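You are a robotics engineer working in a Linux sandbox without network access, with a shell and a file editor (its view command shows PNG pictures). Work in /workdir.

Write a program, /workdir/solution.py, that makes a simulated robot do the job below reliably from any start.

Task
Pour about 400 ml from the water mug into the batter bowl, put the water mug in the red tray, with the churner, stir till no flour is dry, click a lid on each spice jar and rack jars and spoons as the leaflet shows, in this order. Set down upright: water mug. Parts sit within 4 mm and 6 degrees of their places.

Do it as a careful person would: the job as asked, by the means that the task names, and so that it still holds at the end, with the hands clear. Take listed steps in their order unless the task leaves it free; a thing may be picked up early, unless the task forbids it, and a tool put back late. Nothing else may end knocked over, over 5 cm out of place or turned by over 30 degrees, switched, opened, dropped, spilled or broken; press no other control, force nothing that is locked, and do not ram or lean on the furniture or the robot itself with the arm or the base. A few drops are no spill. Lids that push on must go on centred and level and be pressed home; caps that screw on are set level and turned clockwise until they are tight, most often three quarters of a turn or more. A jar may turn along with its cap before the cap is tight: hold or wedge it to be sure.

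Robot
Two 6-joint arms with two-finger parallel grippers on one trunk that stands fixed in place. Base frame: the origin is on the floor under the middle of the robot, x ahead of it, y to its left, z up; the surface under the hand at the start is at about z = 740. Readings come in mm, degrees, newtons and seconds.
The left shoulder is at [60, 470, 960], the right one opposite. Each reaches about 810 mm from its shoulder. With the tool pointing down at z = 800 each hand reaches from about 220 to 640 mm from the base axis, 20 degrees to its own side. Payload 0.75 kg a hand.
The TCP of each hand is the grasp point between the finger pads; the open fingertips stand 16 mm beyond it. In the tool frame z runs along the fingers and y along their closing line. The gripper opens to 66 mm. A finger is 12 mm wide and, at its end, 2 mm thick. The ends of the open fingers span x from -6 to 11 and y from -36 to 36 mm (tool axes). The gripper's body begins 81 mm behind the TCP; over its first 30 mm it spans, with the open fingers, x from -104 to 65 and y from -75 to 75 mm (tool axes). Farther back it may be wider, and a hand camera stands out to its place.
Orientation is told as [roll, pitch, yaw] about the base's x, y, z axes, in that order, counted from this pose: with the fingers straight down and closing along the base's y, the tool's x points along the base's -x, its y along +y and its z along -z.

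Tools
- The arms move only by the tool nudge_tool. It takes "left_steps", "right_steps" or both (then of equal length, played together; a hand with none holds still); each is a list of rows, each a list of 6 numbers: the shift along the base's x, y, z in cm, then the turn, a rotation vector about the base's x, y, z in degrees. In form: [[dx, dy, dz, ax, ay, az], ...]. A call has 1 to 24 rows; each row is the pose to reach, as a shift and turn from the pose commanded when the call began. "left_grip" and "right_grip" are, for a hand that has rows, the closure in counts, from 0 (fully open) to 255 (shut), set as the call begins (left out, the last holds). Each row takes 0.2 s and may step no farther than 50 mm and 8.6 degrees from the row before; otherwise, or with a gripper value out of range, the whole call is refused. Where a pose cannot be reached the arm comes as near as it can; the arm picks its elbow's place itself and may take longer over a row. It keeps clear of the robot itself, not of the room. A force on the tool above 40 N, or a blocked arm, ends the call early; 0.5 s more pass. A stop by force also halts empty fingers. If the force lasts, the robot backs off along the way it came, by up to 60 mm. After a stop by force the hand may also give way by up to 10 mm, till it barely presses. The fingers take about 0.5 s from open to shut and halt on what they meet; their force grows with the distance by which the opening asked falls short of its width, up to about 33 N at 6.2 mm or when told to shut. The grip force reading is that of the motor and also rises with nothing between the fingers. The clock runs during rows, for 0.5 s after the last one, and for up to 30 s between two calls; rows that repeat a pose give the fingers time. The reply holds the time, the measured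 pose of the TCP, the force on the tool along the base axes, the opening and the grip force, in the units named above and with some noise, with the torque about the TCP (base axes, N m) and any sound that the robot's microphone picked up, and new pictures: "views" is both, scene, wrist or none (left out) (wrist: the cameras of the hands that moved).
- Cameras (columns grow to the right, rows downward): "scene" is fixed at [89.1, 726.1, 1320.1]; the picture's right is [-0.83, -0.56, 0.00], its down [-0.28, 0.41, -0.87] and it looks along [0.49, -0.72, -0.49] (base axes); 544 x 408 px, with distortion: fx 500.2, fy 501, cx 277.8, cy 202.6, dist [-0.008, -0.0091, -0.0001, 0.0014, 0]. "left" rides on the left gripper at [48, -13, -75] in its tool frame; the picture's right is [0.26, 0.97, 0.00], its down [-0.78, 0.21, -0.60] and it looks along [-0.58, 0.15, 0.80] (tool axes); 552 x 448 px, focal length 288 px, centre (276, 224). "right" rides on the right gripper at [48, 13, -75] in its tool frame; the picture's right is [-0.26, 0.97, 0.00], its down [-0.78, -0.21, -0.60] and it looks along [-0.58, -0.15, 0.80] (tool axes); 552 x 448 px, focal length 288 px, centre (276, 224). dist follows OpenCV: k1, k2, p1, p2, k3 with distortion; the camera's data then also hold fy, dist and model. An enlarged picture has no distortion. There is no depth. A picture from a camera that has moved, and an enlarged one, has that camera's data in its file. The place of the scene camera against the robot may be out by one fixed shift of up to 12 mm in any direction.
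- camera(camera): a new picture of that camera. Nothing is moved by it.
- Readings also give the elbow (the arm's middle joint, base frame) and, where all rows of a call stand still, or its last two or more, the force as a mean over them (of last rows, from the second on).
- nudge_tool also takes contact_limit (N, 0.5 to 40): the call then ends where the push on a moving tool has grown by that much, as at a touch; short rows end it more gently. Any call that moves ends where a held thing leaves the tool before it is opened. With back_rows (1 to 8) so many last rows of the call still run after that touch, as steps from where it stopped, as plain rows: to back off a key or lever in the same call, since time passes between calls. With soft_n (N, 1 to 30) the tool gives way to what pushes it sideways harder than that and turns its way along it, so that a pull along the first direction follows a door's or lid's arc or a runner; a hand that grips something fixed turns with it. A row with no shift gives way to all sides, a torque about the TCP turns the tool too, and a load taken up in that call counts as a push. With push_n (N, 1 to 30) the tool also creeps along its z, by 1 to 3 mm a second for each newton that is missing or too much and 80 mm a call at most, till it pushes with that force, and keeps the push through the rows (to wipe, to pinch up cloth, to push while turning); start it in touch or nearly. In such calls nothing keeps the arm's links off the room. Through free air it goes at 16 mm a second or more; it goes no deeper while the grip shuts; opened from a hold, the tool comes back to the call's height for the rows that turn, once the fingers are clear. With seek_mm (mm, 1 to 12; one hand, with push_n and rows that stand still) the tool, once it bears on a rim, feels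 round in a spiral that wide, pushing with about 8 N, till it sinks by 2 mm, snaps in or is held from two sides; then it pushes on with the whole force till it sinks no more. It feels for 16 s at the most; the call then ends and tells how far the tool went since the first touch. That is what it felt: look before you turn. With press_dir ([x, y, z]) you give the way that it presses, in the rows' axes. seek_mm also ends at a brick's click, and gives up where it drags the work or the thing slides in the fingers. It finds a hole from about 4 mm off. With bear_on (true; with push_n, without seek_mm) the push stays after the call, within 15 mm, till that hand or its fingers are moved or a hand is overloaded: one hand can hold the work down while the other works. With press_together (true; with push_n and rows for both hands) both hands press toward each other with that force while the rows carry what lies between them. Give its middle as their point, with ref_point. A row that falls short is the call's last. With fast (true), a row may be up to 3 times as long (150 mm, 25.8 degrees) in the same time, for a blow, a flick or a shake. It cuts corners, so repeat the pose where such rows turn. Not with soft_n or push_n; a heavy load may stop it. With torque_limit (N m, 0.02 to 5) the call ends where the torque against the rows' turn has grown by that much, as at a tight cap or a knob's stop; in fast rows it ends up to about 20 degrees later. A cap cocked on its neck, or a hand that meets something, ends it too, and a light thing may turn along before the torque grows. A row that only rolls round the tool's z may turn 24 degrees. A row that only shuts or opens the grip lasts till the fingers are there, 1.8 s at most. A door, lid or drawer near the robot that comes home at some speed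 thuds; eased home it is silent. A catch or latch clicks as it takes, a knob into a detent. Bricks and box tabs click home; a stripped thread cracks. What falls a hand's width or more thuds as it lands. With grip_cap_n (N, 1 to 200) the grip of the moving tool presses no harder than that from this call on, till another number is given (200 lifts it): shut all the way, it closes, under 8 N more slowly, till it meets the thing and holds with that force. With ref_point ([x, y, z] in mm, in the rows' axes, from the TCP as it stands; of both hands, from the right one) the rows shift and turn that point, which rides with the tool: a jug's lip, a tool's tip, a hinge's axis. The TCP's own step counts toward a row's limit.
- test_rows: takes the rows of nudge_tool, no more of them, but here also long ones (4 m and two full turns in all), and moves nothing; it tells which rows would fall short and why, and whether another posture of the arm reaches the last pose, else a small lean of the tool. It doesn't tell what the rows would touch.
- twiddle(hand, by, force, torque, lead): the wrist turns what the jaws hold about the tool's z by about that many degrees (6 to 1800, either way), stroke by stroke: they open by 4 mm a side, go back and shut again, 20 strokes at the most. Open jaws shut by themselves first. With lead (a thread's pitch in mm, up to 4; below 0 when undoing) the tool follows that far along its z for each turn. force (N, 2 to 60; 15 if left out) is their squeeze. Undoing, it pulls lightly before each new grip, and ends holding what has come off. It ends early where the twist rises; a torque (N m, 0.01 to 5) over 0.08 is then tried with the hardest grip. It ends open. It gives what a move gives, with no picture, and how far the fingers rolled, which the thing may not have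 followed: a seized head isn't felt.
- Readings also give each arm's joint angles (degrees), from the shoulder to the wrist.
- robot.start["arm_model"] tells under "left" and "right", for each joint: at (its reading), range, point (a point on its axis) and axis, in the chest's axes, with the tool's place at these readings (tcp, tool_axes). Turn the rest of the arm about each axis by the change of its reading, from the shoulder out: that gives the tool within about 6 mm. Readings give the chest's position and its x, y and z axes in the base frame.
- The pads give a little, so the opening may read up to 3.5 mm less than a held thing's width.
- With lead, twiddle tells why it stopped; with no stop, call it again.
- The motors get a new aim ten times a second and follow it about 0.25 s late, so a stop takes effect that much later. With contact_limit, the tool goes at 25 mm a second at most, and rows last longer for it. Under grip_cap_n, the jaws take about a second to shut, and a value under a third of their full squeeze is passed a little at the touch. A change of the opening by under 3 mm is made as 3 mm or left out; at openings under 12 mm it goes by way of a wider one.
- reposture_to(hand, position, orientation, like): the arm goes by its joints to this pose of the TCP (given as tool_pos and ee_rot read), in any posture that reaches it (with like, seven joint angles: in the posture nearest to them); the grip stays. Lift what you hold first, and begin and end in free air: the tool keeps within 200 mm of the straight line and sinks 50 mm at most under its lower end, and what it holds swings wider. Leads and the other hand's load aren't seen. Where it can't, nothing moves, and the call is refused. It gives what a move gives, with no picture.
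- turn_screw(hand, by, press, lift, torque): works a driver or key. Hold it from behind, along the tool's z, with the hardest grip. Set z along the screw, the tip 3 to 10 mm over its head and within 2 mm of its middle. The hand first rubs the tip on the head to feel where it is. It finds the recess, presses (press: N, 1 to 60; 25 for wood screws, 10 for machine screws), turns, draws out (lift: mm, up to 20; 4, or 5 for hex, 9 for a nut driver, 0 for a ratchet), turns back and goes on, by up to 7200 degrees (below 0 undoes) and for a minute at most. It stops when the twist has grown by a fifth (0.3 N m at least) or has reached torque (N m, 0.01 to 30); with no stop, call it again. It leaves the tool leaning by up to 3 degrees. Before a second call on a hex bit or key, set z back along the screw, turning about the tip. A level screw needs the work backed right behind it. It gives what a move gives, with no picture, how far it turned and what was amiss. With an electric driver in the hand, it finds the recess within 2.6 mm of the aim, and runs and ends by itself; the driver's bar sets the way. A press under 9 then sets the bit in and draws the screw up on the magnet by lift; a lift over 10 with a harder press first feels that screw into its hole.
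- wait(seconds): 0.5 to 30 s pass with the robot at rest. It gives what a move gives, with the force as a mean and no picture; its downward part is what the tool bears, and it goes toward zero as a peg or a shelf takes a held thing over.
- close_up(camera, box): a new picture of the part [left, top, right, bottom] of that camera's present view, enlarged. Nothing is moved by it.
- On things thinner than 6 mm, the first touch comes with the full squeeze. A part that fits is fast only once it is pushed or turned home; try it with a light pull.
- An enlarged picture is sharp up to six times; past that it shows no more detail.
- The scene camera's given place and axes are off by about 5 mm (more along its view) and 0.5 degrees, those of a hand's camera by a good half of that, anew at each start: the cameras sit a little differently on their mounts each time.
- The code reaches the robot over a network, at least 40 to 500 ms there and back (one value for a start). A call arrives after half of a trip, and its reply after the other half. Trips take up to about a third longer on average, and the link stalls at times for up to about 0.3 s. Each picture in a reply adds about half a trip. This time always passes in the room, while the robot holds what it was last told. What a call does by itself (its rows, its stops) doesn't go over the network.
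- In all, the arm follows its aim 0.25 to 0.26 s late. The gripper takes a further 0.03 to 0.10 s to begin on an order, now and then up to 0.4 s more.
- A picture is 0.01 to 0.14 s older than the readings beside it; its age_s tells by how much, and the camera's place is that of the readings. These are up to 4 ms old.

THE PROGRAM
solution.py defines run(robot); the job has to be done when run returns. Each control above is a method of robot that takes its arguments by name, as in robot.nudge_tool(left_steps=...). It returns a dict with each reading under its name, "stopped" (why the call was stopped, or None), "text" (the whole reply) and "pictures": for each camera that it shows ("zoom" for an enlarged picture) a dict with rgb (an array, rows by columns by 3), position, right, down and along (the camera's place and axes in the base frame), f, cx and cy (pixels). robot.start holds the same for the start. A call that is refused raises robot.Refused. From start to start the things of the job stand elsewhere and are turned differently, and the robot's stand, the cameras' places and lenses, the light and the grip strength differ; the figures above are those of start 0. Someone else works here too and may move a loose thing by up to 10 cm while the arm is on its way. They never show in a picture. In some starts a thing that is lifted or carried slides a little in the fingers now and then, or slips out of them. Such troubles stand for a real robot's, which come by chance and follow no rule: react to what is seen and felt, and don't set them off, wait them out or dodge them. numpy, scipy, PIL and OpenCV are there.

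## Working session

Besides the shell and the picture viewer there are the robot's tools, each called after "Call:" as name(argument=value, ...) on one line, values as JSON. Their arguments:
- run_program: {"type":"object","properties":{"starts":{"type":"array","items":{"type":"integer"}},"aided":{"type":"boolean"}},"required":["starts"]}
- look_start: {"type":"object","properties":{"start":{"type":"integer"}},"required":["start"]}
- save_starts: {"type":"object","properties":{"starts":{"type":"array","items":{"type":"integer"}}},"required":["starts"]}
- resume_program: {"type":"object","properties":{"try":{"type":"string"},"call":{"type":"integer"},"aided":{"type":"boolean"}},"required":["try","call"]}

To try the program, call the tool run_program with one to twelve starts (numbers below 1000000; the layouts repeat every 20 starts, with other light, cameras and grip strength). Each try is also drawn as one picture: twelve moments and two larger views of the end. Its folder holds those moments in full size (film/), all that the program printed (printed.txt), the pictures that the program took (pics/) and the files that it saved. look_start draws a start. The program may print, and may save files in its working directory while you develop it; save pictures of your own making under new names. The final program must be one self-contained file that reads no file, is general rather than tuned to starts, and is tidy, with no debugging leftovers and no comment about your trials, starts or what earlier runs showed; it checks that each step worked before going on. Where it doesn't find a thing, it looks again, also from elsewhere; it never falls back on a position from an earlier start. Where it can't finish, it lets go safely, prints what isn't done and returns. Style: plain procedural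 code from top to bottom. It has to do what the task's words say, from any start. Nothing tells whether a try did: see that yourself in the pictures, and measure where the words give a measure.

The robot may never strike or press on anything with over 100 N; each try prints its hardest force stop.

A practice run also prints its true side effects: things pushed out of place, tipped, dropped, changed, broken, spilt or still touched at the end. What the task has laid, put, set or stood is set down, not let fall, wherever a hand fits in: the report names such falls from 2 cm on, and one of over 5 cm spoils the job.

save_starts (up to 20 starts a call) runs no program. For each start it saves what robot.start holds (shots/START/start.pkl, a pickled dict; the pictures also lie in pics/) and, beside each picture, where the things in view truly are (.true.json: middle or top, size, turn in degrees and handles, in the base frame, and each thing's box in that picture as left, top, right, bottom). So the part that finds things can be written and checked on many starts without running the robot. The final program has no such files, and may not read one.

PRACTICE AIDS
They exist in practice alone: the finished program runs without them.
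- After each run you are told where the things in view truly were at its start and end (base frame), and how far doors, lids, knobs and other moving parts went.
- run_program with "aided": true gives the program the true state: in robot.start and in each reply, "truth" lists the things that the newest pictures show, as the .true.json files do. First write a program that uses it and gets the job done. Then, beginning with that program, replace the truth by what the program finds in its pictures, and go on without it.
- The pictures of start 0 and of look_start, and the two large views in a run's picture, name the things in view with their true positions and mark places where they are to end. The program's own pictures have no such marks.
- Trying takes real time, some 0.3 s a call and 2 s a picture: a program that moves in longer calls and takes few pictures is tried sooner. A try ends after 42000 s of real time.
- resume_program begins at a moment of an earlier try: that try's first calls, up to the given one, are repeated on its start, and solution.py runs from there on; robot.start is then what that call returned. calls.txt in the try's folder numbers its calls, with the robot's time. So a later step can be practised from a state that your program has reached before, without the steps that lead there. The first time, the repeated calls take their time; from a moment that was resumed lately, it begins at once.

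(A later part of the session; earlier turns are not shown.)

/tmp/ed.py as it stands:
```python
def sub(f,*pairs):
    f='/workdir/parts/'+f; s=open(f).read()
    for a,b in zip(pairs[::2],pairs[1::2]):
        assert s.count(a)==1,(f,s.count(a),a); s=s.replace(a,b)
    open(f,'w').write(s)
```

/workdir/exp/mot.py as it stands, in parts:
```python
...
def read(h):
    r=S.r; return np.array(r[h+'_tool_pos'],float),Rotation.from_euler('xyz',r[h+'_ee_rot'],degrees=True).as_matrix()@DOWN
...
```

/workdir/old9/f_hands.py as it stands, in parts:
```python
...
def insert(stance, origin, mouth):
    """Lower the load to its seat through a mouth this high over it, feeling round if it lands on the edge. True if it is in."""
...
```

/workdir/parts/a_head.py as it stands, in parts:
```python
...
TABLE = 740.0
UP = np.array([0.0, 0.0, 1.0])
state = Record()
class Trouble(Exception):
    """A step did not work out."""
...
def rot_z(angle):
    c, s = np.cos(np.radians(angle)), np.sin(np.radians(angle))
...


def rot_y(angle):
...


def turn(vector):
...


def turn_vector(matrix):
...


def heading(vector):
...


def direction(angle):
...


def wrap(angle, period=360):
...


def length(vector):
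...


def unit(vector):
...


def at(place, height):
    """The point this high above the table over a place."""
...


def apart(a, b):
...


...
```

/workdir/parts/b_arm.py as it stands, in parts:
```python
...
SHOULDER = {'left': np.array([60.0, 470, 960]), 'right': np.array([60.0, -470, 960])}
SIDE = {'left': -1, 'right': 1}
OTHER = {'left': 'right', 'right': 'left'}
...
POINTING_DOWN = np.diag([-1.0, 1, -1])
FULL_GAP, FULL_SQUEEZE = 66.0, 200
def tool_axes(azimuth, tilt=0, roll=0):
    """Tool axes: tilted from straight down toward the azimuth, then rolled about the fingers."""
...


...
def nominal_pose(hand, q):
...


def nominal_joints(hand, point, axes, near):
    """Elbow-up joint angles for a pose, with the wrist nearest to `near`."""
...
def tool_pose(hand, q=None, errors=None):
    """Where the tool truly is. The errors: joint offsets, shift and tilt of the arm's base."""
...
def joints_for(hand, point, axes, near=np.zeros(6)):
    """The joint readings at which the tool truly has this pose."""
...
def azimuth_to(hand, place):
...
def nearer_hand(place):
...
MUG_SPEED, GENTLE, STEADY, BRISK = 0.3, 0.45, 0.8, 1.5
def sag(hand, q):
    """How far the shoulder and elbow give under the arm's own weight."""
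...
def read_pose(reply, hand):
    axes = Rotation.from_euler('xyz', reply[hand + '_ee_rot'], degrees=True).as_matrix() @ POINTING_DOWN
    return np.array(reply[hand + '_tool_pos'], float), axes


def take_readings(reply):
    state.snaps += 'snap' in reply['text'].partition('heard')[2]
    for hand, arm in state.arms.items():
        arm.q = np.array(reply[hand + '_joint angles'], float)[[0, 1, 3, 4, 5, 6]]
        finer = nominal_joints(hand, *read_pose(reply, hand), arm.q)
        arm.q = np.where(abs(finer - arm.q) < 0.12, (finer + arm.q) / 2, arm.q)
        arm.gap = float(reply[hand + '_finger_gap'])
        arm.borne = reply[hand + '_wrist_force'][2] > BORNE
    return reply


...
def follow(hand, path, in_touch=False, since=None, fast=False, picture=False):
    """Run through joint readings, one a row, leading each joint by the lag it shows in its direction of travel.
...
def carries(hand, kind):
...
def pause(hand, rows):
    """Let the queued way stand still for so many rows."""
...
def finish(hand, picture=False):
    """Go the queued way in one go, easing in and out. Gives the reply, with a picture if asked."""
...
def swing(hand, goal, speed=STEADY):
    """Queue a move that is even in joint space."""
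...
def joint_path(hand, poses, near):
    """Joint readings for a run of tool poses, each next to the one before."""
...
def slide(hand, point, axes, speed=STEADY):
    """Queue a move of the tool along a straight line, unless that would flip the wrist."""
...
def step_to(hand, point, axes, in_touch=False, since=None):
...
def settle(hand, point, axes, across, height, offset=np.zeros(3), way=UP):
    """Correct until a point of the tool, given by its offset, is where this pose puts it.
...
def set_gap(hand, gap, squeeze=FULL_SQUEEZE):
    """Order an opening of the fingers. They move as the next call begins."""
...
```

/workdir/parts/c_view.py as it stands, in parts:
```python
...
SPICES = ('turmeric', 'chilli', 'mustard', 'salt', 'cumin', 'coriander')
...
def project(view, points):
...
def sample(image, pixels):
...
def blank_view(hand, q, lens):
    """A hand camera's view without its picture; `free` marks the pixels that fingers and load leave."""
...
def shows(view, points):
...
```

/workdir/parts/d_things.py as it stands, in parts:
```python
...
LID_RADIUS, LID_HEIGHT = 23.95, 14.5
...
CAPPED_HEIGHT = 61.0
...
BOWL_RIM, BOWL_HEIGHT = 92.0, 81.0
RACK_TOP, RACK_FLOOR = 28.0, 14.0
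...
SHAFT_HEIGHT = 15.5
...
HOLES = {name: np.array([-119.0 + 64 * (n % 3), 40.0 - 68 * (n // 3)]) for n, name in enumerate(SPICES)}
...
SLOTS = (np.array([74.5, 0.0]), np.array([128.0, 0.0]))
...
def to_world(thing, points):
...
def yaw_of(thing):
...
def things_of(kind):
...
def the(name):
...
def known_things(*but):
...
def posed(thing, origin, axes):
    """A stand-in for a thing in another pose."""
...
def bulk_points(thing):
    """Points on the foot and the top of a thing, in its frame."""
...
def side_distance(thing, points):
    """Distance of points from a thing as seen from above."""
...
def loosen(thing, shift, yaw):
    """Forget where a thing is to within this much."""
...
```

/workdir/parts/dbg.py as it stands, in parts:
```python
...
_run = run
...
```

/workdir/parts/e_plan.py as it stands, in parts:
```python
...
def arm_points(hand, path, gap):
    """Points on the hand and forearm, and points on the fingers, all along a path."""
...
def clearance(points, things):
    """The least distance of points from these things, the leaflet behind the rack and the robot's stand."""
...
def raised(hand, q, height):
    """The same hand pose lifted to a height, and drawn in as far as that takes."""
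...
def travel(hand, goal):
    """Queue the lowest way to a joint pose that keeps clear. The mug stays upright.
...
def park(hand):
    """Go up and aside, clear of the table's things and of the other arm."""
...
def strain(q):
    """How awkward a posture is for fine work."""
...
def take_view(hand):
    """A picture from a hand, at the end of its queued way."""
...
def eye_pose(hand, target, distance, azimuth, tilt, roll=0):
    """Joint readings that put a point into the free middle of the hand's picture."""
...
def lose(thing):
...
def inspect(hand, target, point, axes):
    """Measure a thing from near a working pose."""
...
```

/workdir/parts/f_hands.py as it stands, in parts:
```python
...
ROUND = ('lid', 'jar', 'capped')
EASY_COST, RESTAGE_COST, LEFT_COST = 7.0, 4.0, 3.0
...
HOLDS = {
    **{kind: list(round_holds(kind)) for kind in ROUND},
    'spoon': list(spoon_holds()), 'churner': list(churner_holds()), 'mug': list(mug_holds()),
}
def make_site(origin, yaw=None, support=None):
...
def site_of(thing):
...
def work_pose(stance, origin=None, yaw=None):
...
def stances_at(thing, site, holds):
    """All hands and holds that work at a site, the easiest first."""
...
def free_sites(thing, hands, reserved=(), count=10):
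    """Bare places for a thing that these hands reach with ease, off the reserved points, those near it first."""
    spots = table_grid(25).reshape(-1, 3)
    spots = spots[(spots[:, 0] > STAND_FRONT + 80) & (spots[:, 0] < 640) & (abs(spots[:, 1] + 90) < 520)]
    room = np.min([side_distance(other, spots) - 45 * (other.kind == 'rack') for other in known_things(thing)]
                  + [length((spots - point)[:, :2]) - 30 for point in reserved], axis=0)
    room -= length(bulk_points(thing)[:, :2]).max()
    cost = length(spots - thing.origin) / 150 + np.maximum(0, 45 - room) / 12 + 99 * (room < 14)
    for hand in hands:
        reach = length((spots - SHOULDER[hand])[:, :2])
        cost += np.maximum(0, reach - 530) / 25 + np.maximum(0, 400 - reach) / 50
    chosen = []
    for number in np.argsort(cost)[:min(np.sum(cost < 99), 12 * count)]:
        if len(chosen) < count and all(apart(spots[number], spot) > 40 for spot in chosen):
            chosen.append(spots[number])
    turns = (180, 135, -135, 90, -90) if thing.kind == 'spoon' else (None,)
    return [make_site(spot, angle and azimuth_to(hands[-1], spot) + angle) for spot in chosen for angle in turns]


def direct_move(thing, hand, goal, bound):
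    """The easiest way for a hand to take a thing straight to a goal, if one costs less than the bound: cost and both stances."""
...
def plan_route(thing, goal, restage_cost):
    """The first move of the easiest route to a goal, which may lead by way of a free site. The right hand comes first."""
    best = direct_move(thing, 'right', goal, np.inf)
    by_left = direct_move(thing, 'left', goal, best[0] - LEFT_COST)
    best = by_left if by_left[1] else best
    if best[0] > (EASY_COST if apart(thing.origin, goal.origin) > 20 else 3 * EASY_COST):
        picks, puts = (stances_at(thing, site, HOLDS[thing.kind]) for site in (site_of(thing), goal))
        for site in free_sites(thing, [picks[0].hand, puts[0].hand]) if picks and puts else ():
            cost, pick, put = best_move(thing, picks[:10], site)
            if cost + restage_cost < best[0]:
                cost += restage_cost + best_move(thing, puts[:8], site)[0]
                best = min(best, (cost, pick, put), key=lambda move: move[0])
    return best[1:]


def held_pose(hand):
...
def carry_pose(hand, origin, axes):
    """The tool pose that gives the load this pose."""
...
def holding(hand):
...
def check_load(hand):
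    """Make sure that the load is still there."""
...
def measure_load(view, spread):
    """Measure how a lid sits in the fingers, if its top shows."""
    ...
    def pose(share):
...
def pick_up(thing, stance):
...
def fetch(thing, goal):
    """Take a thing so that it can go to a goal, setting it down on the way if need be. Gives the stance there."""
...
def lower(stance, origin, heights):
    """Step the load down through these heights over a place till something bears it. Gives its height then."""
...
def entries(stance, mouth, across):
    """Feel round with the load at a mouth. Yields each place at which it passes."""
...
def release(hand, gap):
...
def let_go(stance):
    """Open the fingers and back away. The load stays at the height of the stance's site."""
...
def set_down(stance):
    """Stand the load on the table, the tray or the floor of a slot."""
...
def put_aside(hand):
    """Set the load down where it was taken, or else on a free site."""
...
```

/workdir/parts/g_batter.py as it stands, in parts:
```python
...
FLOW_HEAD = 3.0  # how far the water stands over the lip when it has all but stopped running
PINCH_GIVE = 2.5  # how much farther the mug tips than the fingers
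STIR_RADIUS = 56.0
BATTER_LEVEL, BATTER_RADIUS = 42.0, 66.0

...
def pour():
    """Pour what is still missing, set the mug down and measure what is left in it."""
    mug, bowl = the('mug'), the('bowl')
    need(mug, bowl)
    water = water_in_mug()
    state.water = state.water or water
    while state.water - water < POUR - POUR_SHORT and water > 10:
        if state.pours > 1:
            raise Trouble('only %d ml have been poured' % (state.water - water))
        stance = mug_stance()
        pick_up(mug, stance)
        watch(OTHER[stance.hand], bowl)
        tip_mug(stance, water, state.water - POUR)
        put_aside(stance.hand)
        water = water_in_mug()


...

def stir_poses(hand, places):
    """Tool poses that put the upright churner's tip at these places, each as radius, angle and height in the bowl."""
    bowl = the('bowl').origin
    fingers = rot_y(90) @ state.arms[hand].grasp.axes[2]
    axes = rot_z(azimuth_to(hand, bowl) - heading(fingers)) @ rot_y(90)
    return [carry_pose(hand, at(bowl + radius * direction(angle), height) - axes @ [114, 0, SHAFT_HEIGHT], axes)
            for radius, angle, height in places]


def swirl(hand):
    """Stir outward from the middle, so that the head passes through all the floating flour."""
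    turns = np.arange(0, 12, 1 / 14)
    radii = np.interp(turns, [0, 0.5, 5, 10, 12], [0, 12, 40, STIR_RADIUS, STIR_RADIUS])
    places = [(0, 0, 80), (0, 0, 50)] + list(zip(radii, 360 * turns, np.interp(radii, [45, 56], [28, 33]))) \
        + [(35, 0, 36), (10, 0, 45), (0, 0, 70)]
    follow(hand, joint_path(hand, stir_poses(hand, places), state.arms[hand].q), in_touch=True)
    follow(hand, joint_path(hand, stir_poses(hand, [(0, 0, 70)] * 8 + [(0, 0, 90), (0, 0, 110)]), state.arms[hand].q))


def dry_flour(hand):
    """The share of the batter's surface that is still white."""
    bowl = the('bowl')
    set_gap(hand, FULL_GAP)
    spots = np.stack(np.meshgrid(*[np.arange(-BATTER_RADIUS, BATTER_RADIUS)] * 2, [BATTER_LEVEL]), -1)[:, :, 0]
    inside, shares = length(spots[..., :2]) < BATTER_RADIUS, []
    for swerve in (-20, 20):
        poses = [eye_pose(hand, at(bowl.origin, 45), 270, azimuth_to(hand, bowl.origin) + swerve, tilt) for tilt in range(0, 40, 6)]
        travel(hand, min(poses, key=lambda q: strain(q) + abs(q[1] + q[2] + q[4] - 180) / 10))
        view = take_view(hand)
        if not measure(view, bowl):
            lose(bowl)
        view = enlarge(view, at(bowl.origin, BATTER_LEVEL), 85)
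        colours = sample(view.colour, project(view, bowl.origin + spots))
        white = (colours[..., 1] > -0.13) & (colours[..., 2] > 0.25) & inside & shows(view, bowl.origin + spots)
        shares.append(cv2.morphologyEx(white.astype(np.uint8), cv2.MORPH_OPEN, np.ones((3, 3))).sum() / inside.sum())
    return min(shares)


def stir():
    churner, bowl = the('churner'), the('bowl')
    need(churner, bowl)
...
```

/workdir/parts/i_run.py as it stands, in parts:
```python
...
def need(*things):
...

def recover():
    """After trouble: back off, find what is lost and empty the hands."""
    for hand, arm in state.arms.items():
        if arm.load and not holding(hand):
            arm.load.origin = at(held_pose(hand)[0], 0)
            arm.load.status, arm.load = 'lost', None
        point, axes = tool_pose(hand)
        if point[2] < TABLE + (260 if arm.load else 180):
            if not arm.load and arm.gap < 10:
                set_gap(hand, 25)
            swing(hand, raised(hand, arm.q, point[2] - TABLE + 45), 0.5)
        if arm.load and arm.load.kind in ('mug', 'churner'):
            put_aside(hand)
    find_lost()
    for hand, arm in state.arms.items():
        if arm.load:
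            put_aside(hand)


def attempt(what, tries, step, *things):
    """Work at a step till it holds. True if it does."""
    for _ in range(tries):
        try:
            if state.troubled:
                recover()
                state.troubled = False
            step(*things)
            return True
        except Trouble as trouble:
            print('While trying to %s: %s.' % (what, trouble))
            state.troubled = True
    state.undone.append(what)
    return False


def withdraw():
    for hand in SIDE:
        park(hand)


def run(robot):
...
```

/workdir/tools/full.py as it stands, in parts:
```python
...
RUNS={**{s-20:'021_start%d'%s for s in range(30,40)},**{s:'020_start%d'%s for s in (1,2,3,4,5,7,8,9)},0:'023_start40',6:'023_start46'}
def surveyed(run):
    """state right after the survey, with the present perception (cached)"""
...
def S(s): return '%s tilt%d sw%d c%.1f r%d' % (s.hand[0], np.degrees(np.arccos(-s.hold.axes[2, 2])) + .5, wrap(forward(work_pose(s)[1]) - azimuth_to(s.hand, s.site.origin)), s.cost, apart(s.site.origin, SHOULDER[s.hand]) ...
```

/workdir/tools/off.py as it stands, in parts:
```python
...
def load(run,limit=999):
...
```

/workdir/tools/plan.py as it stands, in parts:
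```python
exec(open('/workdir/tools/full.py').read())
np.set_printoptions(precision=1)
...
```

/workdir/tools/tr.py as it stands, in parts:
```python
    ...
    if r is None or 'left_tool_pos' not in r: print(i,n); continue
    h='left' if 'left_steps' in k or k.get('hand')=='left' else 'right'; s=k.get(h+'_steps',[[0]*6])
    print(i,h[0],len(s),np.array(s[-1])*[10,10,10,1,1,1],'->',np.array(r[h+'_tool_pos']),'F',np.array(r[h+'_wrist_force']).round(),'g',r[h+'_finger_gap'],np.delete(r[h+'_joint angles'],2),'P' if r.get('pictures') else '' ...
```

```bash
cd /workdir; cat > /tmp/e2.py <<'EOF'
exec(open('/workdir/tools/ed.py').read())
f='/workdir/parts/g_batter.py'; s=open(f).read()
a=s.index('def stir_poses(hand, places):')
s=s[:a]+'''def stir_poses(hand, places):
    """Tool poses that put the upright churner's tip at these places, which count from the middle of the bowl's foot."""
    bowl = the('bowl').origin
    fingers = rot_y(90) @ state.arms[hand].grasp.axes[2]
    axes = rot_z(azimuth_to(hand, bowl) - heading(fingers)) @ rot_y(90)
    return [carry_pose(hand, bowl + place - axes @ [114, 0, SHAFT_HEIGHT], axes) for place in places]


def dipped(place):
    """The churner's tip in the batter, as near to a place as the wall allows."""
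    radius = min(length(place[:2]), STIR_RADIUS)
    return radius * direction(heading(place)) + np.interp(radius, [45, 56], [28, 33]) * UP


def spiral():
    """Places from the middle of the bowl out to its wall and back."""
    places, turns = [60 * UP], 0
    while turns < 11:
        radius = np.interp(turns, [0, 4.5, 7, 11], [10, STIR_RADIUS, STIR_RADIUS, 10])
        places.append(dipped(radius * direction(360 * turns)))
        turns += min(1 / 8, STIR_STEP / (2 * np.pi * radius))
    return places


def dabs(lumps):
    """Places that push each lump under and stir round it."""
    places = []
    for lump in lumps:
        above = dipped(lump) + 28 * UP
        places += [above, above, dipped(lump)] + [dipped(lump + 11 * direction(angle)) for angle in range(0, 480, 60)] + [above]
    return places


def look_into_bowl(hand):
    """A view of the batter from as steeply above as a hand gets, high over the hand that stirs."""
    target, poses = at(the('bowl').origin, BATTER_LEVEL), []
    for distance, slant, roll in product((440, 500, 560), range(22, 56, 2), (0, 160, -160)):
        q = eye_pose(hand, target, distance, azimuth_to(hand, target), slant + (18 if roll else -18), roll)
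        poses.append((slant / 5 + distance / 150 + strain(q), q))
    set_gap(hand, FULL_GAP)
    travel(hand, min(poses, key=lambda pose: pose[0])[1])
    return take_view(hand)


def dry_lumps(view):
    """The white patches on the batter as they are now: area and place in the bowl, the largest first."""
    bowl = the('bowl').origin
    view = enlarge(view, at(bowl, BATTER_LEVEL), 85)
    spots = np.stack(np.meshgrid(*[np.arange(-BATTER_RADIUS, BATTER_RADIUS)] * 2, [BATTER_LEVEL]), -1)[:, :, 0]
    rays = view.place - bowl - spots
    at_rim = spots + rays * (BOWL_HEIGHT - BATTER_LEVEL) / rays[..., 2:]
    inside = (length(spots[..., :2]) < BATTER_RADIUS) & (length(at_rim[..., :2]) < BOWL_RIM - 8) & shows(view, bowl + spots)
    colours = sample(view.colour, project(view, bowl + spots))
    white = inside & (colours[..., 0] > 0.12) & (colours[..., 1] > -0.13) & (colours[..., 2] > 0.1)
    count, patches = cv2.connectedComponents(cv2.morphologyEx(white.astype(np.uint8), cv2.MORPH_OPEN, np.ones((3, 3))))
    lumps = [(np.sum(patches == number), spots[patches == number].mean(0)) for number in range(1, count)]
    return sorted(lumps, key=lambda lump: -lump[0])


def take_churner():
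    churner, bowl = the('churner'), the('bowl')
    need(churner)
    picks = stances_at(churner, site_of(churner), HOLDS['churner'])
    picks = [pick for pick in picks if apart(SHOULDER[pick.hand], bowl.origin) < 745]
    if not picks:
        raise Trouble('no hand reaches both the churner and the bowl')
    pick_up(churner, picks[0])
    check_load(picks[0].hand)
    return picks[0].hand


def stir():
    """Stir the whole bowl, then the lumps that the other hand's camera still sees."""
    bowl = the('bowl')
    need(bowl)
    hand = next((hand for hand in SIDE if carries(hand, 'churner')), None) or take_churner()
    inspect(hand, bowl, at(bowl.origin, 60), tool_axes(azimuth_to(hand, bowl.origin), 42))
    travel(hand, joints_for(hand, *stir_poses(hand, [110 * UP])[0]))
    check_load(hand)
    view = look_into_bowl(OTHER[hand])
    aside = 35 * direction(azimuth_to(view.hand, bowl.origin))
    places = spiral()
    for _ in range(STIR_ROUNDS):
        places += [places[-1] * [1, 1, 0] + 60 * UP, aside + 75 * UP] + [aside + 90 * UP] * 3
        follow(hand, joint_path(hand, stir_poses(hand, places), state.arms[hand].q), in_touch=True)
        check_load(hand)
        lumps = dry_lumps(view)
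        if not lumps:
            return
        places = spiral() if sum(area for area, _ in lumps) > 1500 else dabs([place for _, place in lumps[:4]])
    state.undone.append('wet the last lumps of flour')


def put_churner_back():
    for hand in SIDE:
        if carries(hand, 'churner'):
            put_aside(hand)
'''
open(f,'w').write(s)
sub('g_batter.py','PINCH_GIVE = 2.5','PINCH_GIVE = 3.5','STIR_RADIUS = 56.0\nBATTER_LEVEL, BATTER_RADIUS = 42.0, 66.0','STIR_RADIUS, STIR_STEP, STIR_ROUNDS = 56.0, 26.0, 5\nBATTER_LEVEL, BATTER_RADIUS = 42.0, 68.0',
'''        pick_up(mug, stance)
''','''        pick_up(mug, stance)
        check_load(stance.hand)
''')

f='/workdir/parts/h_spices.py'
open(f,'w').write('''

# ------------------------------------------------------------ getting ready
# The jars, lids, spoons and rack are first brought to where the right hand can work them in one move each.

HANDY_REACH = (240.0, 595.0)
RACK_REACH = 730.0  # the farthest from the shoulder that a jar can be put in a hole with ease
RACK_SHIFT, RACK_TURN = 40.0, 14.0  # the most that the rack may be drawn out of its place
RACK_GYRATION = 110.0
HOOK_PLAY = 15.0  # how far the fingertips move in a hole before they bear on its edge
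SPOON_HEEL = np.array([-12.0, 0, 0])  # a spoon turns about this point when its handle is pushed


def rack_site(place, yaw=None):
    rack = the('rack')
    return make_site(to_world(rack, np.r_[place, RACK_FLOOR]), yaw, rack)


def foreseen(racked, function, thing, *more):
    """What a function gives for a thing, once all jars have their lids and so many of them stand in the rack."""
    now = state.things
    state.things = [posed(other, other.origin, other.axes) for other in now if other.kind != 'lid']
    for number, name in enumerate(SPICES):
        the(name).kind = 'capped'
        if number < racked:
            the(name).origin = rack_site(HOLES[name]).origin
    result = function(the(thing.name), *more)
    state.things = now
    return result


def easy_to_rack(jar, origin):
    jar.origin = origin
    pick = direct_move(jar, 'right', rack_site(HOLES[jar.name]), 2 * EASY_COST)[1]
    return bool(pick) and pick.cost < 2.5


def handy(thing, origin):
    """Whether a place suits the right hand for what is still to be done with a thing."""
    return HANDY_REACH[0] < apart(origin, SHOULDER['right']) < HANDY_REACH[1] \\
        and (thing.name not in SPICES or foreseen(SPICES.index(thing.name), easy_to_rack, thing, origin))


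def move_away(thing, reserved=()):
    """Put a thing on a free site, a handy one if there is any."""
    if thing.kind == 'spoon':
        turn_within_reach(thing)
    sites = free_sites(thing, ['right'], reserved, 24)
    sites = [site for site in sites if handy(thing, site.origin)] or sites
    if not sites:
        raise Trouble('there is no free site for the %s' % thing.name)
    direct = (site for site in sites for hand in SIDE if direct_move(thing, hand, site, EASY_COST)[1])
    put = fetch(thing, next(direct, sites[0]))
    set_down(put)
    inspect(put.hand, thing, *work_pose(put))


def bring_near(thing):
    need(thing)
    if not handy(thing, thing.origin):
        move_away(thing)


def push_path(thing, line):
    """The joint path that takes the tips of the shut fingers down to a line in a thing's frame, along it and up again.

    None if there is no room for one.
    """
    hand, tips = nearer_hand(thing.origin), to_world(thing, line)
    tips = [tips[0] + height * UP for height in (50, 30, 12)] + list(tips) + [tips[-1] + height * UP for height in (20, 50)]
    for swerve, tilt in product((0, 15, -15, 30, -30), range(10, 56, 4)):
        axes = tool_axes(azimuth_to(hand, tips[0]) + swerve, tilt)
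        path = [joints_for(hand, tip - 16 * axes[:, 2], axes) for tip in tips]
        if max(map(strain, path)) < 2.5 and clearance(np.concatenate(arm_points(hand, path, 0)), known_things(thing)) > 5:
            return path


def make_room(thing, line, zone, margin):
    """Move away what is within a margin of a zone's points, or keeps the hand from pushing a thing along a line."""
    end = to_world(thing, line[-1])
    wrist = end - 80 * direction(azimuth_to(nearer_hand(thing.origin), end))
    for other in sorted(known_things(), key=lambda other: apart(other.origin, wrist)):
        if other.kind in ROUND + ('spoon',) and other.kind != thing.kind and not other.support:
            if side_distance(other, zone).min() < margin or (apart(other.origin, wrist) < 150 and not push_path(thing, line)):
                move_away(other, np.r_[zone, [wrist]])


def push(thing, line):
    """Look at a thing, push it along a line in its frame, and find it again."""
    hand, path = nearer_hand(thing.origin), push_path(thing, line)
    if not path:
        raise Trouble('there is no room to push the %s' % thing.name)
    set_gap(hand, FULL_GAP)
    inspect(hand, thing, *tool_pose(hand, path[len(path) // 2]))
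    path = push_path(thing, line) or path
    set_gap(hand, 0)
    pause(hand, 2)
    travel(hand, path[0])
    finish(hand)
    thing.status = 'lost'
    follow(hand, path[1:4])
    settle(hand, *tool_pose(hand, path[3]), 2.5, 2.0)
    follow(hand, path[4:], in_touch=True)
    find_lost()
    need(thing)


def pick_cost(spoon, angle):
    """How hard a spoon is to take after a turn about its heel. A handle toward the arm is best."""
    heel = to_world(spoon, SPOON_HEEL)
    site = make_site(heel + rot_z(angle) @ (spoon.origin - heel), yaw_of(spoon) + angle) if angle else site_of(spoon)
    costs = [stance.cost + stance.hold.cost for stance in stances_at(spoon, site, HOLDS['spoon'])]
    return min(costs + [20]) + abs(wrap(site.yaw - 180 - azimuth_to(nearer_hand(heel), heel))) / 90


def sweep(angle):
    """The line on which a fingertip turns a spoon about its heel by this angle."""
    return [SPOON_HEEL + 52 * direction(a) + 15 * UP for a in np.linspace(-45 * np.sign(angle), angle - 21 * np.sign(angle), 12)]


def haul(spoon):
    """The line on which a fingertip in the bowl of a spoon draws it toward the nearer arm."""
    way = direction(azimuth_to(nearer_hand(spoon.origin), spoon.origin) + 180) @ spoon.axes
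    return [(-32, 0, 12 if distance < 0 else 8) + distance * way for distance in range(-4, 110, 8)]


def best_push(spoon):
    """The line of the sweep or haul that makes a spoon much easier to take, if there is one."""
    costs = {angle: pick_cost(spoon, angle) + 3 for size, sense in product((35, 60, 85, 115, 150), (1, -1))
             for angle in [size * sense] if push_path(spoon, sweep(angle))}
    costs[0] = min(pick_cost(spoon, 0), 20)
    angle = min(costs, key=costs.get)
    far = apart(spoon.origin, SHOULDER[nearer_hand(spoon.origin)]) > 580
    if far and costs[angle] > 12 and push_path(spoon, haul(spoon)):
        return haul(spoon)
    return sweep(angle) if angle else None


def turn_within_reach(spoon):
    need(spoon)
    for _ in range(0 if spoon.support else 4):
        line = foreseen(len(SPICES), best_push, spoon)
        if not line:
            return
        make_room(spoon, line, to_world(spoon, line + [SPOON_HEEL]), 45)
        push(spoon, line)


def farthest_hole(rack):
    return max((to_world(rack, np.r_[hole, 0]) for hole in HOLES.values()), key=lambda hole: apart(hole, SHOULDER['right']))


def overreach(rack):
    return max(0, apart(farthest_hole(rack), SHOULDER['right']) - RACK_REACH)


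def drawn(rack, hole, pull):
    """The rack as it comes to lie when a hole is drawn along. It turns the more, the farther that is from its middle."""
    lever = rack.axes @ np.r_[hole, 0]
    spin = rot_z(np.degrees(np.cross(lever, pull)[2] / (RACK_GYRATION ** 2 + lever @ lever)))
    return posed(rack, rack.origin + lever + pull - spin @ lever, spin @ rack.axes)


def best_pull(rack, least_gain):
    """The front hole and the pull on it that bring all holes within reach, or as near to that as the rack may be moved."""
    toward = direction(azimuth_to('right', farthest_hole(rack)) + 180)
    fixed = [thing for thing in known_things(rack) if thing.kind in ('bowl', 'tray', 'churner')]
    best = (overreach(rack) - least_gain, None, None)
    for name, distance in product(SPICES[3:], range(6, 60, 2)) if best[0] > 0 else ():
        goal = drawn(rack, HOLES[name], distance * toward)
        turned = abs(wrap(yaw_of(goal) - yaw_of(rack.home)))
        cost = overreach(goal) + turned / 5 + distance / 20
        if cost < best[0] and apart(goal.origin, rack.home.origin) < RACK_SHIFT and turned < RACK_TURN \\
                and clearance(to_world(goal, bulk_points(rack)), fixed) > 0:
            best = (cost, HOLES[name], distance * toward)
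    return best[1:]


def draw_rack_near(least_gain):
    """If a hole is too far off, hook the fingertips into the front row and draw the rack a little toward the right arm."""
    rack = the('rack')
    need(rack)
    hole, pull = best_pull(rack, least_gain)
    if hole is not None:
        way = unit(pull) @ rack.axes
        line = [np.r_[hole, RACK_FLOOR + 5 - 2 * t] + (t * (length(pull) + HOOK_PLAY) - 8) * way for t in np.linspace(0, 1, 12)]
        make_room(rack, line, to_world(drawn(rack, hole, pull), bulk_points(rack)), 14)
        push(rack, line)


# ---------------------------------------------------------------- the spices

LID_SEAT = CAPPED_HEIGHT - LID_HEIGHT
LID_MOUTH = LID_SEAT + 10.5  # the height at which a lid that is off its jar's middle lands on the rim
HELD_PRESS, TIP_PRESSES = 25.0, (26.0, 33.0)  # N: with the lid in the fingers, and with the fingertips on its top


def press_lid(jar):
    """Press a lid that rests on its jar home with the tips of the shut fingers. True if it snapped."""
    stance = direct_move(jar, nearer_hand(jar.origin), site_of(jar), np.inf)[1]
    if not stance:
        raise Trouble('no hand reaches the %s jar' % jar.name)
    hand, (point, axes) = stance.hand, work_pose(stance)
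    inspect(hand, jar, point, axes)
    tip = np.array([6.0 if axes[2, 2] > -0.999 else 0.0, 0, 16])
    point, snaps = jar.origin + (CAPPED_HEIGHT + 1) * UP - axes @ tip, state.snaps
    set_gap(hand, 0)
    pause(hand, 1)
    travel(hand, joints_for(hand, point + 30 * UP, axes))
    slide(hand, point + 6 * UP, axes, GENTLE)
    settle(hand, point + 6 * UP, axes, 2.0, 3.0, tip)
    for force in TIP_PRESSES:
        if state.snaps == snaps:
            bear_down(hand, point, axes, force)
    slide(hand, point + 30 * UP, axes)
    return state.snaps > snaps


def put_lid_on(jar):
    """Set the nearest lid that can be brought on a jar, and press on it."""
    goal = make_site(jar.origin + LID_SEAT * UP, None, jar)
    lids = sorted((lid for lid in known_things() if lid.kind == 'lid'), key=lambda lid: apart(lid.origin, jar.origin))
    lid = next((lid for lid in lids if plan_route(lid, goal, RESTAGE_COST)[0]), None)
    if not lid:
        raise Trouble('no lid can be brought to the jar')
    put = fetch(lid, goal)
    hand, snaps = put.hand, state.snaps
    measure_load(inspect(hand, jar, *work_pose(put)), (2, 1, 4, 0, 1, 0))
    for aim in entries(put, at(jar.origin, LID_MOUTH), 1.2):
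        bear_down(hand, *carry_pose(hand, at(aim, LID_SEAT + 2), rot_z(put.yaw)), HELD_PRESS)
        if state.snaps > snaps or held_pose(hand)[0][2] < TABLE + LID_SEAT + 7:
            break
    else:
        raise Trouble('the lid does not go on the %s jar' % jar.name)
    jar.origin, jar.kind, jar.snapped = at(held_pose(hand)[0], 0), 'capped', state.snaps > snaps
    let_go(put)
    lid.status = 'used'
    loosen(jar, 3, 5)


def close_jar(jar):
    need(jar)
    if jar.kind == 'jar':
        put_lid_on(jar)
    if not jar.snapped:
        jar.snapped = press_lid(jar)
    if not jar.snapped:
        raise Trouble('the lid of the %s jar has not snapped on' % jar.name)


def rack_jar(jar):
    rack = the('rack')
    need(jar, rack)
    if not jar.snapped:
        raise Trouble('the %s jar is not closed' % jar.name)
    if jar.support is rack and apart(jar.origin, rack_site(HOLES[jar.name]).origin) < 5:
        return
    if jar.name in SPICES[:3]:
        draw_rack_near(20)
    put = fetch(jar, rack_site(HOLES[jar.name]))
    measure_load(inspect(put.hand, rack, *work_pose(put)), (0, 0, 4, 0, 0, 0))
    put.site = rack_site(HOLES[jar.name])
    for aim in entries(put, at(put.site.origin, RACK_TOP) - 0.5 * direction(put.yaw), 0.8):
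        if lower(put, at(aim, RACK_FLOOR), [-1.5]) < 7:
            return let_go(put)
    lose(rack)


def slot_site(slot):
    return rack_site(slot, yaw_of(the('rack')) - 90)


def lies_in(spoon, slot):
    goal = slot_site(slot)
    return spoon.support is the('rack') and apart(spoon.origin, goal.origin) < 2.8 and abs(wrap(yaw_of(spoon) - goal.yaw)) < 4


def rack_spoon(spoon, slot):
    rack = the('rack')
    need(spoon, rack)
    if lies_in(spoon, slot):
        return
    if pick_cost(spoon, 0) > 9:
        turn_within_reach(spoon)
    put = fetch(spoon, slot_site(slot))
    if spoon.support is not rack:
        inspect(put.hand, rack, *work_pose(put))
    put.site = slot_site(slot)
    put.yaw = put.site.yaw
    set_down(put)
    inspect(put.hand, spoon, *work_pose(put))
    if not lies_in(spoon, slot):
        raise Trouble('%s is off the middle of its slot' % spoon.name)
''')

f='/workdir/parts/i_run.py'; s=open(f).read()
a=s.index('def recover():')
s=s[:a]+'''def recover():
    """After trouble: back off, find what is lost and empty the hands of all but the churner."""
    for hand, arm in state.arms.items():
        finish(hand)
        if arm.load and not holding(hand):
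            arm.load.origin = at(held_pose(hand)[0], 0)
            arm.load.status, arm.load = 'lost', None
        point, axes = tool_pose(hand)
        if point[2] < TABLE + (260 if arm.load else 180):
            if not arm.load and arm.gap < 10:
                release(hand, 25)
            swing(hand, raised(hand, arm.q, point[2] - TABLE + 45), GENTLE)
        if carries(hand, 'mug'):
            put_aside(hand)
    find_lost()
    for hand, arm in state.arms.items():
        if arm.load and not carries(hand, 'churner'):
            put_aside(hand)


def attempt(what, tries, step, *arguments):
    """Work at a step till it holds. True if it does."""
    for _ in range(tries):
        try:
            if state.troubled:
                recover()
                state.troubled = False
            step(*arguments)
            return True
        except Trouble as trouble:
            print('While trying to %s: %s.' % (what, trouble))
            state.troubled = True
    return False


def do(what, tries, step, *arguments):
    """Attempt a step that the job asks for, and note it if it fails."""
    done = attempt(what, tries, step, *arguments)
    if not done:
        state.undone.append(what)
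    return done


def get_ready():
    for lid in things_of('lid'):
        attempt('bring %s near' % lid.name, 3, bring_near, lid)
    for least_gain in (8, 15):
        attempt('draw the rack near', 3, draw_rack_near, least_gain)
    for spoon in things_of('spoon'):
        attempt('bring %s within reach' % spoon.name, 3, turn_within_reach, spoon)
    for name in reversed(SPICES):
        attempt('bring the %s jar near' % name, 3, bring_near, the(name))


def withdraw():
    for hand in SIDE:
        if SIDE[hand] * tool_pose(hand)[0][1] > -380 or tool_pose(hand)[0][2] < TABLE + 200:
            park(hand)
        finish(hand)


def run(robot):
    state.leaflet, state.water, state.pours, state.troubled, state.undone = None, None, 0, False, []
    start_arms(robot)
    list_things()
    if do('find the things', 2, survey):
        do('pour the water', 5, pour)
        if state.pours:
            do('put the mug in the tray', 4, mug_to_tray)
        get_ready()
        do('stir the batter', 5, stir)
        do('put the churner back', 3, put_churner_back)
        jars = [the(name) for name in SPICES]
        for jar in sorted(jars, key=lambda jar: -jar.origin[1]):
            do('close the %s jar' % jar.name, 5, close_jar, jar)
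        for jar in jars:
            do('rack the %s jar' % jar.name, 5, rack_jar, jar)
        for spoon, slot in zip(sorted(things_of('spoon'), key=lambda spoon: spoon.origin[0]), SLOTS):
            do('rack %s' % spoon.name, 10, rack_spoon, spoon, slot)
    do('take the hands away', 3, withdraw)
    print('Not done: %s.' % '; '.join(state.undone) if state.undone else 'All done.')
'''
open(f,'w').write(s)
sub('f_hands.py','''        picks, puts = (stances_at(thing, site, HOLDS[thing.kind]) for site in (site_of(thing), goal))
        for site in free_sites(thing, [picks[0].hand, puts[0].hand]) if picks and puts else ():
''','''        puts = stances_at(thing, goal, HOLDS[thing.kind])
        worth_it = puts and puts[0].cost + puts[0].hold.cost + restage_cost < best[0]
        picks = worth_it and stances_at(thing, site_of(thing), HOLDS[thing.kind])
        for site in free_sites(thing, [picks[0].hand, puts[0].hand]) if picks else ():
''','length((spots - point)[:, :2]) - 30 for','length((spots - point)[:, :2]) - 40 for')
EOF
python /tmp/e2.py && cat > tools/mock.py <<'EOF'
# ideal-arm mock with stubbed vision: catches errors, counts rows/calls/cpu per phase.  mock.py [-v] layouts...
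exec(open('/workdir/tools/full.py').read())
import collections, cProfile, pstats
V='-v' in sys.argv; PROF='-p' in sys.argv; args=[int(a) for a in sys.argv[1:] if a[0]!='-']
class Mock:
    class Refused(Exception): pass
    def __init__(s): s.pose={h:a.aim for h,a in state.arms.items()}; s.gap={h:66. for h in SIDE}; s.t=0; s.calls=0; s.rows=0; s.minroom=99; s.q={h:a.q for h,a in state.arms.items()}; s.snap=False
    def reply(s):
        r=dict(text='heard: snap' if s.snap else '',stopped=None,pictures=dict(left=None,right=None)); s.snap=False
        for h,a in state.arms.items():
            q=nominal_joints(h,*s.pose[h],s.q[h]); q=q+sag(h,q); s.q[h]=q; p,R=nominal_pose(h,q)
            r.update({h+'_joint angles':np.insert(q,2,0),h+'_tool_pos':p,h+'_ee_rot':Rotation.from_matrix(R@POINTING_DOWN).as_euler('xyz',degrees=True),h+'_finger_gap':s.gap[h],h+'_wrist_force':[0,0,0]})
        return r
    def nudge_tool(s,**k):
        h='left' if 'left_steps' in k else 'right'; rows=np.array(k[h+'_steps']); assert 0<len(rows)<=24; p,R=s.pose[h]; m=3 if k.get('fast') else 1; last=(p,R)
        for row in rows:
            now=(p+10*row[:3],turn(row[3:])@R); assert length(now[0]-last[0])<50*m and length(turn_vector(now[1]@last[1].T))<8.6*m; last=now
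        s.pose[h]=last; s.t+=.2*len(rows)+.7; s.calls+=1; s.rows+=len(rows)
        if h+'_grip' in k:
            g=66*(1-k[h+'_grip']/255); s.t+=.25
            s.gap[h]={'lid':47,'capped':47,'jar':41,'spoon':17,'churner':14,'mug':5}[s.want.kind] if g==0 and s.want else g
        if V: _print('   ',h[0],len(rows),'fast' if m>1 else '',k.get(h+'_grip',''),k.get('views',''),(last[0]-[0,0,740]).round())
        return s.reply()
    def reposture_to(s,hand,**k): s.t+=1; return s.reply()
    want=None
JOINT_PLAY=JOINT_PLAY*0.01
def make_view(hand,p): a=state.arms[hand]; return blank_view(hand,a.q,a.lens)
def measure(v,t): return True
def sight(*a): return None
def enlarge(v,*a): return v
def dry_lumps(v): return []
def water_line(v,m): return (10 if state.pours else 103),1
def survey(): pass
_grip=grip
def grip(t,s): state.robot.want=t; o.append('%s:%s'%(t.name[:3]+t.name[-1],S(s).replace(' ','').replace('tilt',''))); _grip(t,s); state.robot.want=None
def bear_down(h,p,a,f): state.robot.snap=True; step_to(h,p,a); state.robot.t+=.8
_push=push
def push(t,line):
    if t.kind=='rack':
        hole=min(HOLES.values(),key=lambda h:apart(h,line[0])); way=unit((line[-1]-line[0])*[1,1,0]); pull=(apart(line[-1],line[0])-HOOK_PLAY)*way@t.axes.T; g=drawn(t,hole,pull); new=g.origin,g.axes
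    elif len(line)!=12:
        way=unit((line[-1]-line[0])*[1,1,0])@t.axes.T; A=rot_z(heading(way)+180-15); new=to_world(t,(-32,0,0))+90*way+A@[32,0,0],A
    else:
        e=heading(line[1]-SPOON_HEEL)-heading(line[0]-SPOON_HEEL); angle=round(e*11-24*np.sign(e)); foot=to_world(t,SPOON_HEEL); new=foot+rot_z(angle)@(t.origin-foot),rot_z(angle)@t.axes
    state.moved=(t,new); o.append('PUSH'+t.name[0]+t.name[-1]); _push(t,line)
def find_lost():
    if state.moved: t,(t.origin,t.axes)=state.moved; t.status='known'; state.moved=None; finish('left'); finish('right')
def start_arms(r): pass
def list_things(): pass
_print=print
def print(*a): o.append('!!'+a[0])
_attempt=attempt
def attempt(w,*a):
    R=state.robot; t,c,n,r=R.t,time.process_time(),R.calls,R.rows
    if V: _print('==',w)
    key=w.split()[0]+('spoon' if w.startswith('rack spoon') else 'churner' if 'churner' in w else '')
    slow=key in('close','rack','rackspoon','putchurner','take')
    if key=='stir': o.append('\n  ||')
    if PROF and slow: P.enable()
    x=_attempt(w,*a)
    if PROF: P.disable()
    if slow: T[key]+=np.array([R.t-t,R.calls-n,R.rows-r,time.process_time()-c])
    return x
P=cProfile.Profile(); _run=run
for L in args or sorted(RUNS):
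    surveyed(RUNS[L]); leaf=state.leaflet; o=[]; T=collections.defaultdict(lambda:np.zeros(4)); state.moved=None
    for a in state.arms.values(): a.way,a.order,a.asked,a.lag,a.borne=[],{},None,np.zeros((2,6)),False
    def survey(): state.leaflet=leaf
    state.robot=Mock(); _run(state.robot)
    s=' '.join(o); pre,post=s.split('||')
    _print(L,pre if '-a' in sys.argv else ' '.join(x if x[0] in'!P' or ':' not in x else x.split(':')[0]+x.split(':')[1][0] for x in pre.split()),'||',post if '-a' in sys.argv else ' '.join(x for x in post.split() if ':r' not in x),'n%d'%post.count(':'),{k:v.round().astype(int).tolist() for k,v in T.items()} if '-t' in sys.argv else '',sum(T.values()).round(),flush=True)
if PROF: pstats.Stats(P).sort_stats('cumulative').print_stats(22)
EOF
python tools/mock.py -t -a 0 2>&1 | tail -20
```

```text
0 mugg:l36sw-1c0.2r533 mugg:l36sw8c0.1r533 lid4:r20sw8c0.5r650 lid5:l0sw0c0.0r390 lid6:r20sw0c0.0r629 salt:r0sw0c0.0r577 PUSHrk PUSHs1 salt:r0sw0c0.0r495 PUSHs2 
   ||  chur:l0sw-51c0.1r517 lid4:r0sw0c0.0r477 lid6:r0sw0c0.0r439 lid2:r0sw0c0.0r480 lid1:r0sw15c0.0r439 lid3:r0sw0c0.0r313 lid5:r0sw0c0.0r527 turc:r49sw0c0.0r558 chii:r42sw0c0.0r384 musd:r35sw-64c1.8r517 salt:r28sw-8c0.6r472 cumn:r20sw0c0.0r430 corr:r20sw0c0.0r370 spo1:r20sw-7c0.0r617 PUSHs2 spo2:r10sw12c0.0r626 !!All done. n15 {'putchurner': [8, 4, 27, 0], 'close': [82, 44, 218, 1], 'rack': [81, 46, 230, 1], 'rackspoon': [49, 28, 134, 1], 'take': [3, 1, 10, 0]} [224. 123. 619.   3.]
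```

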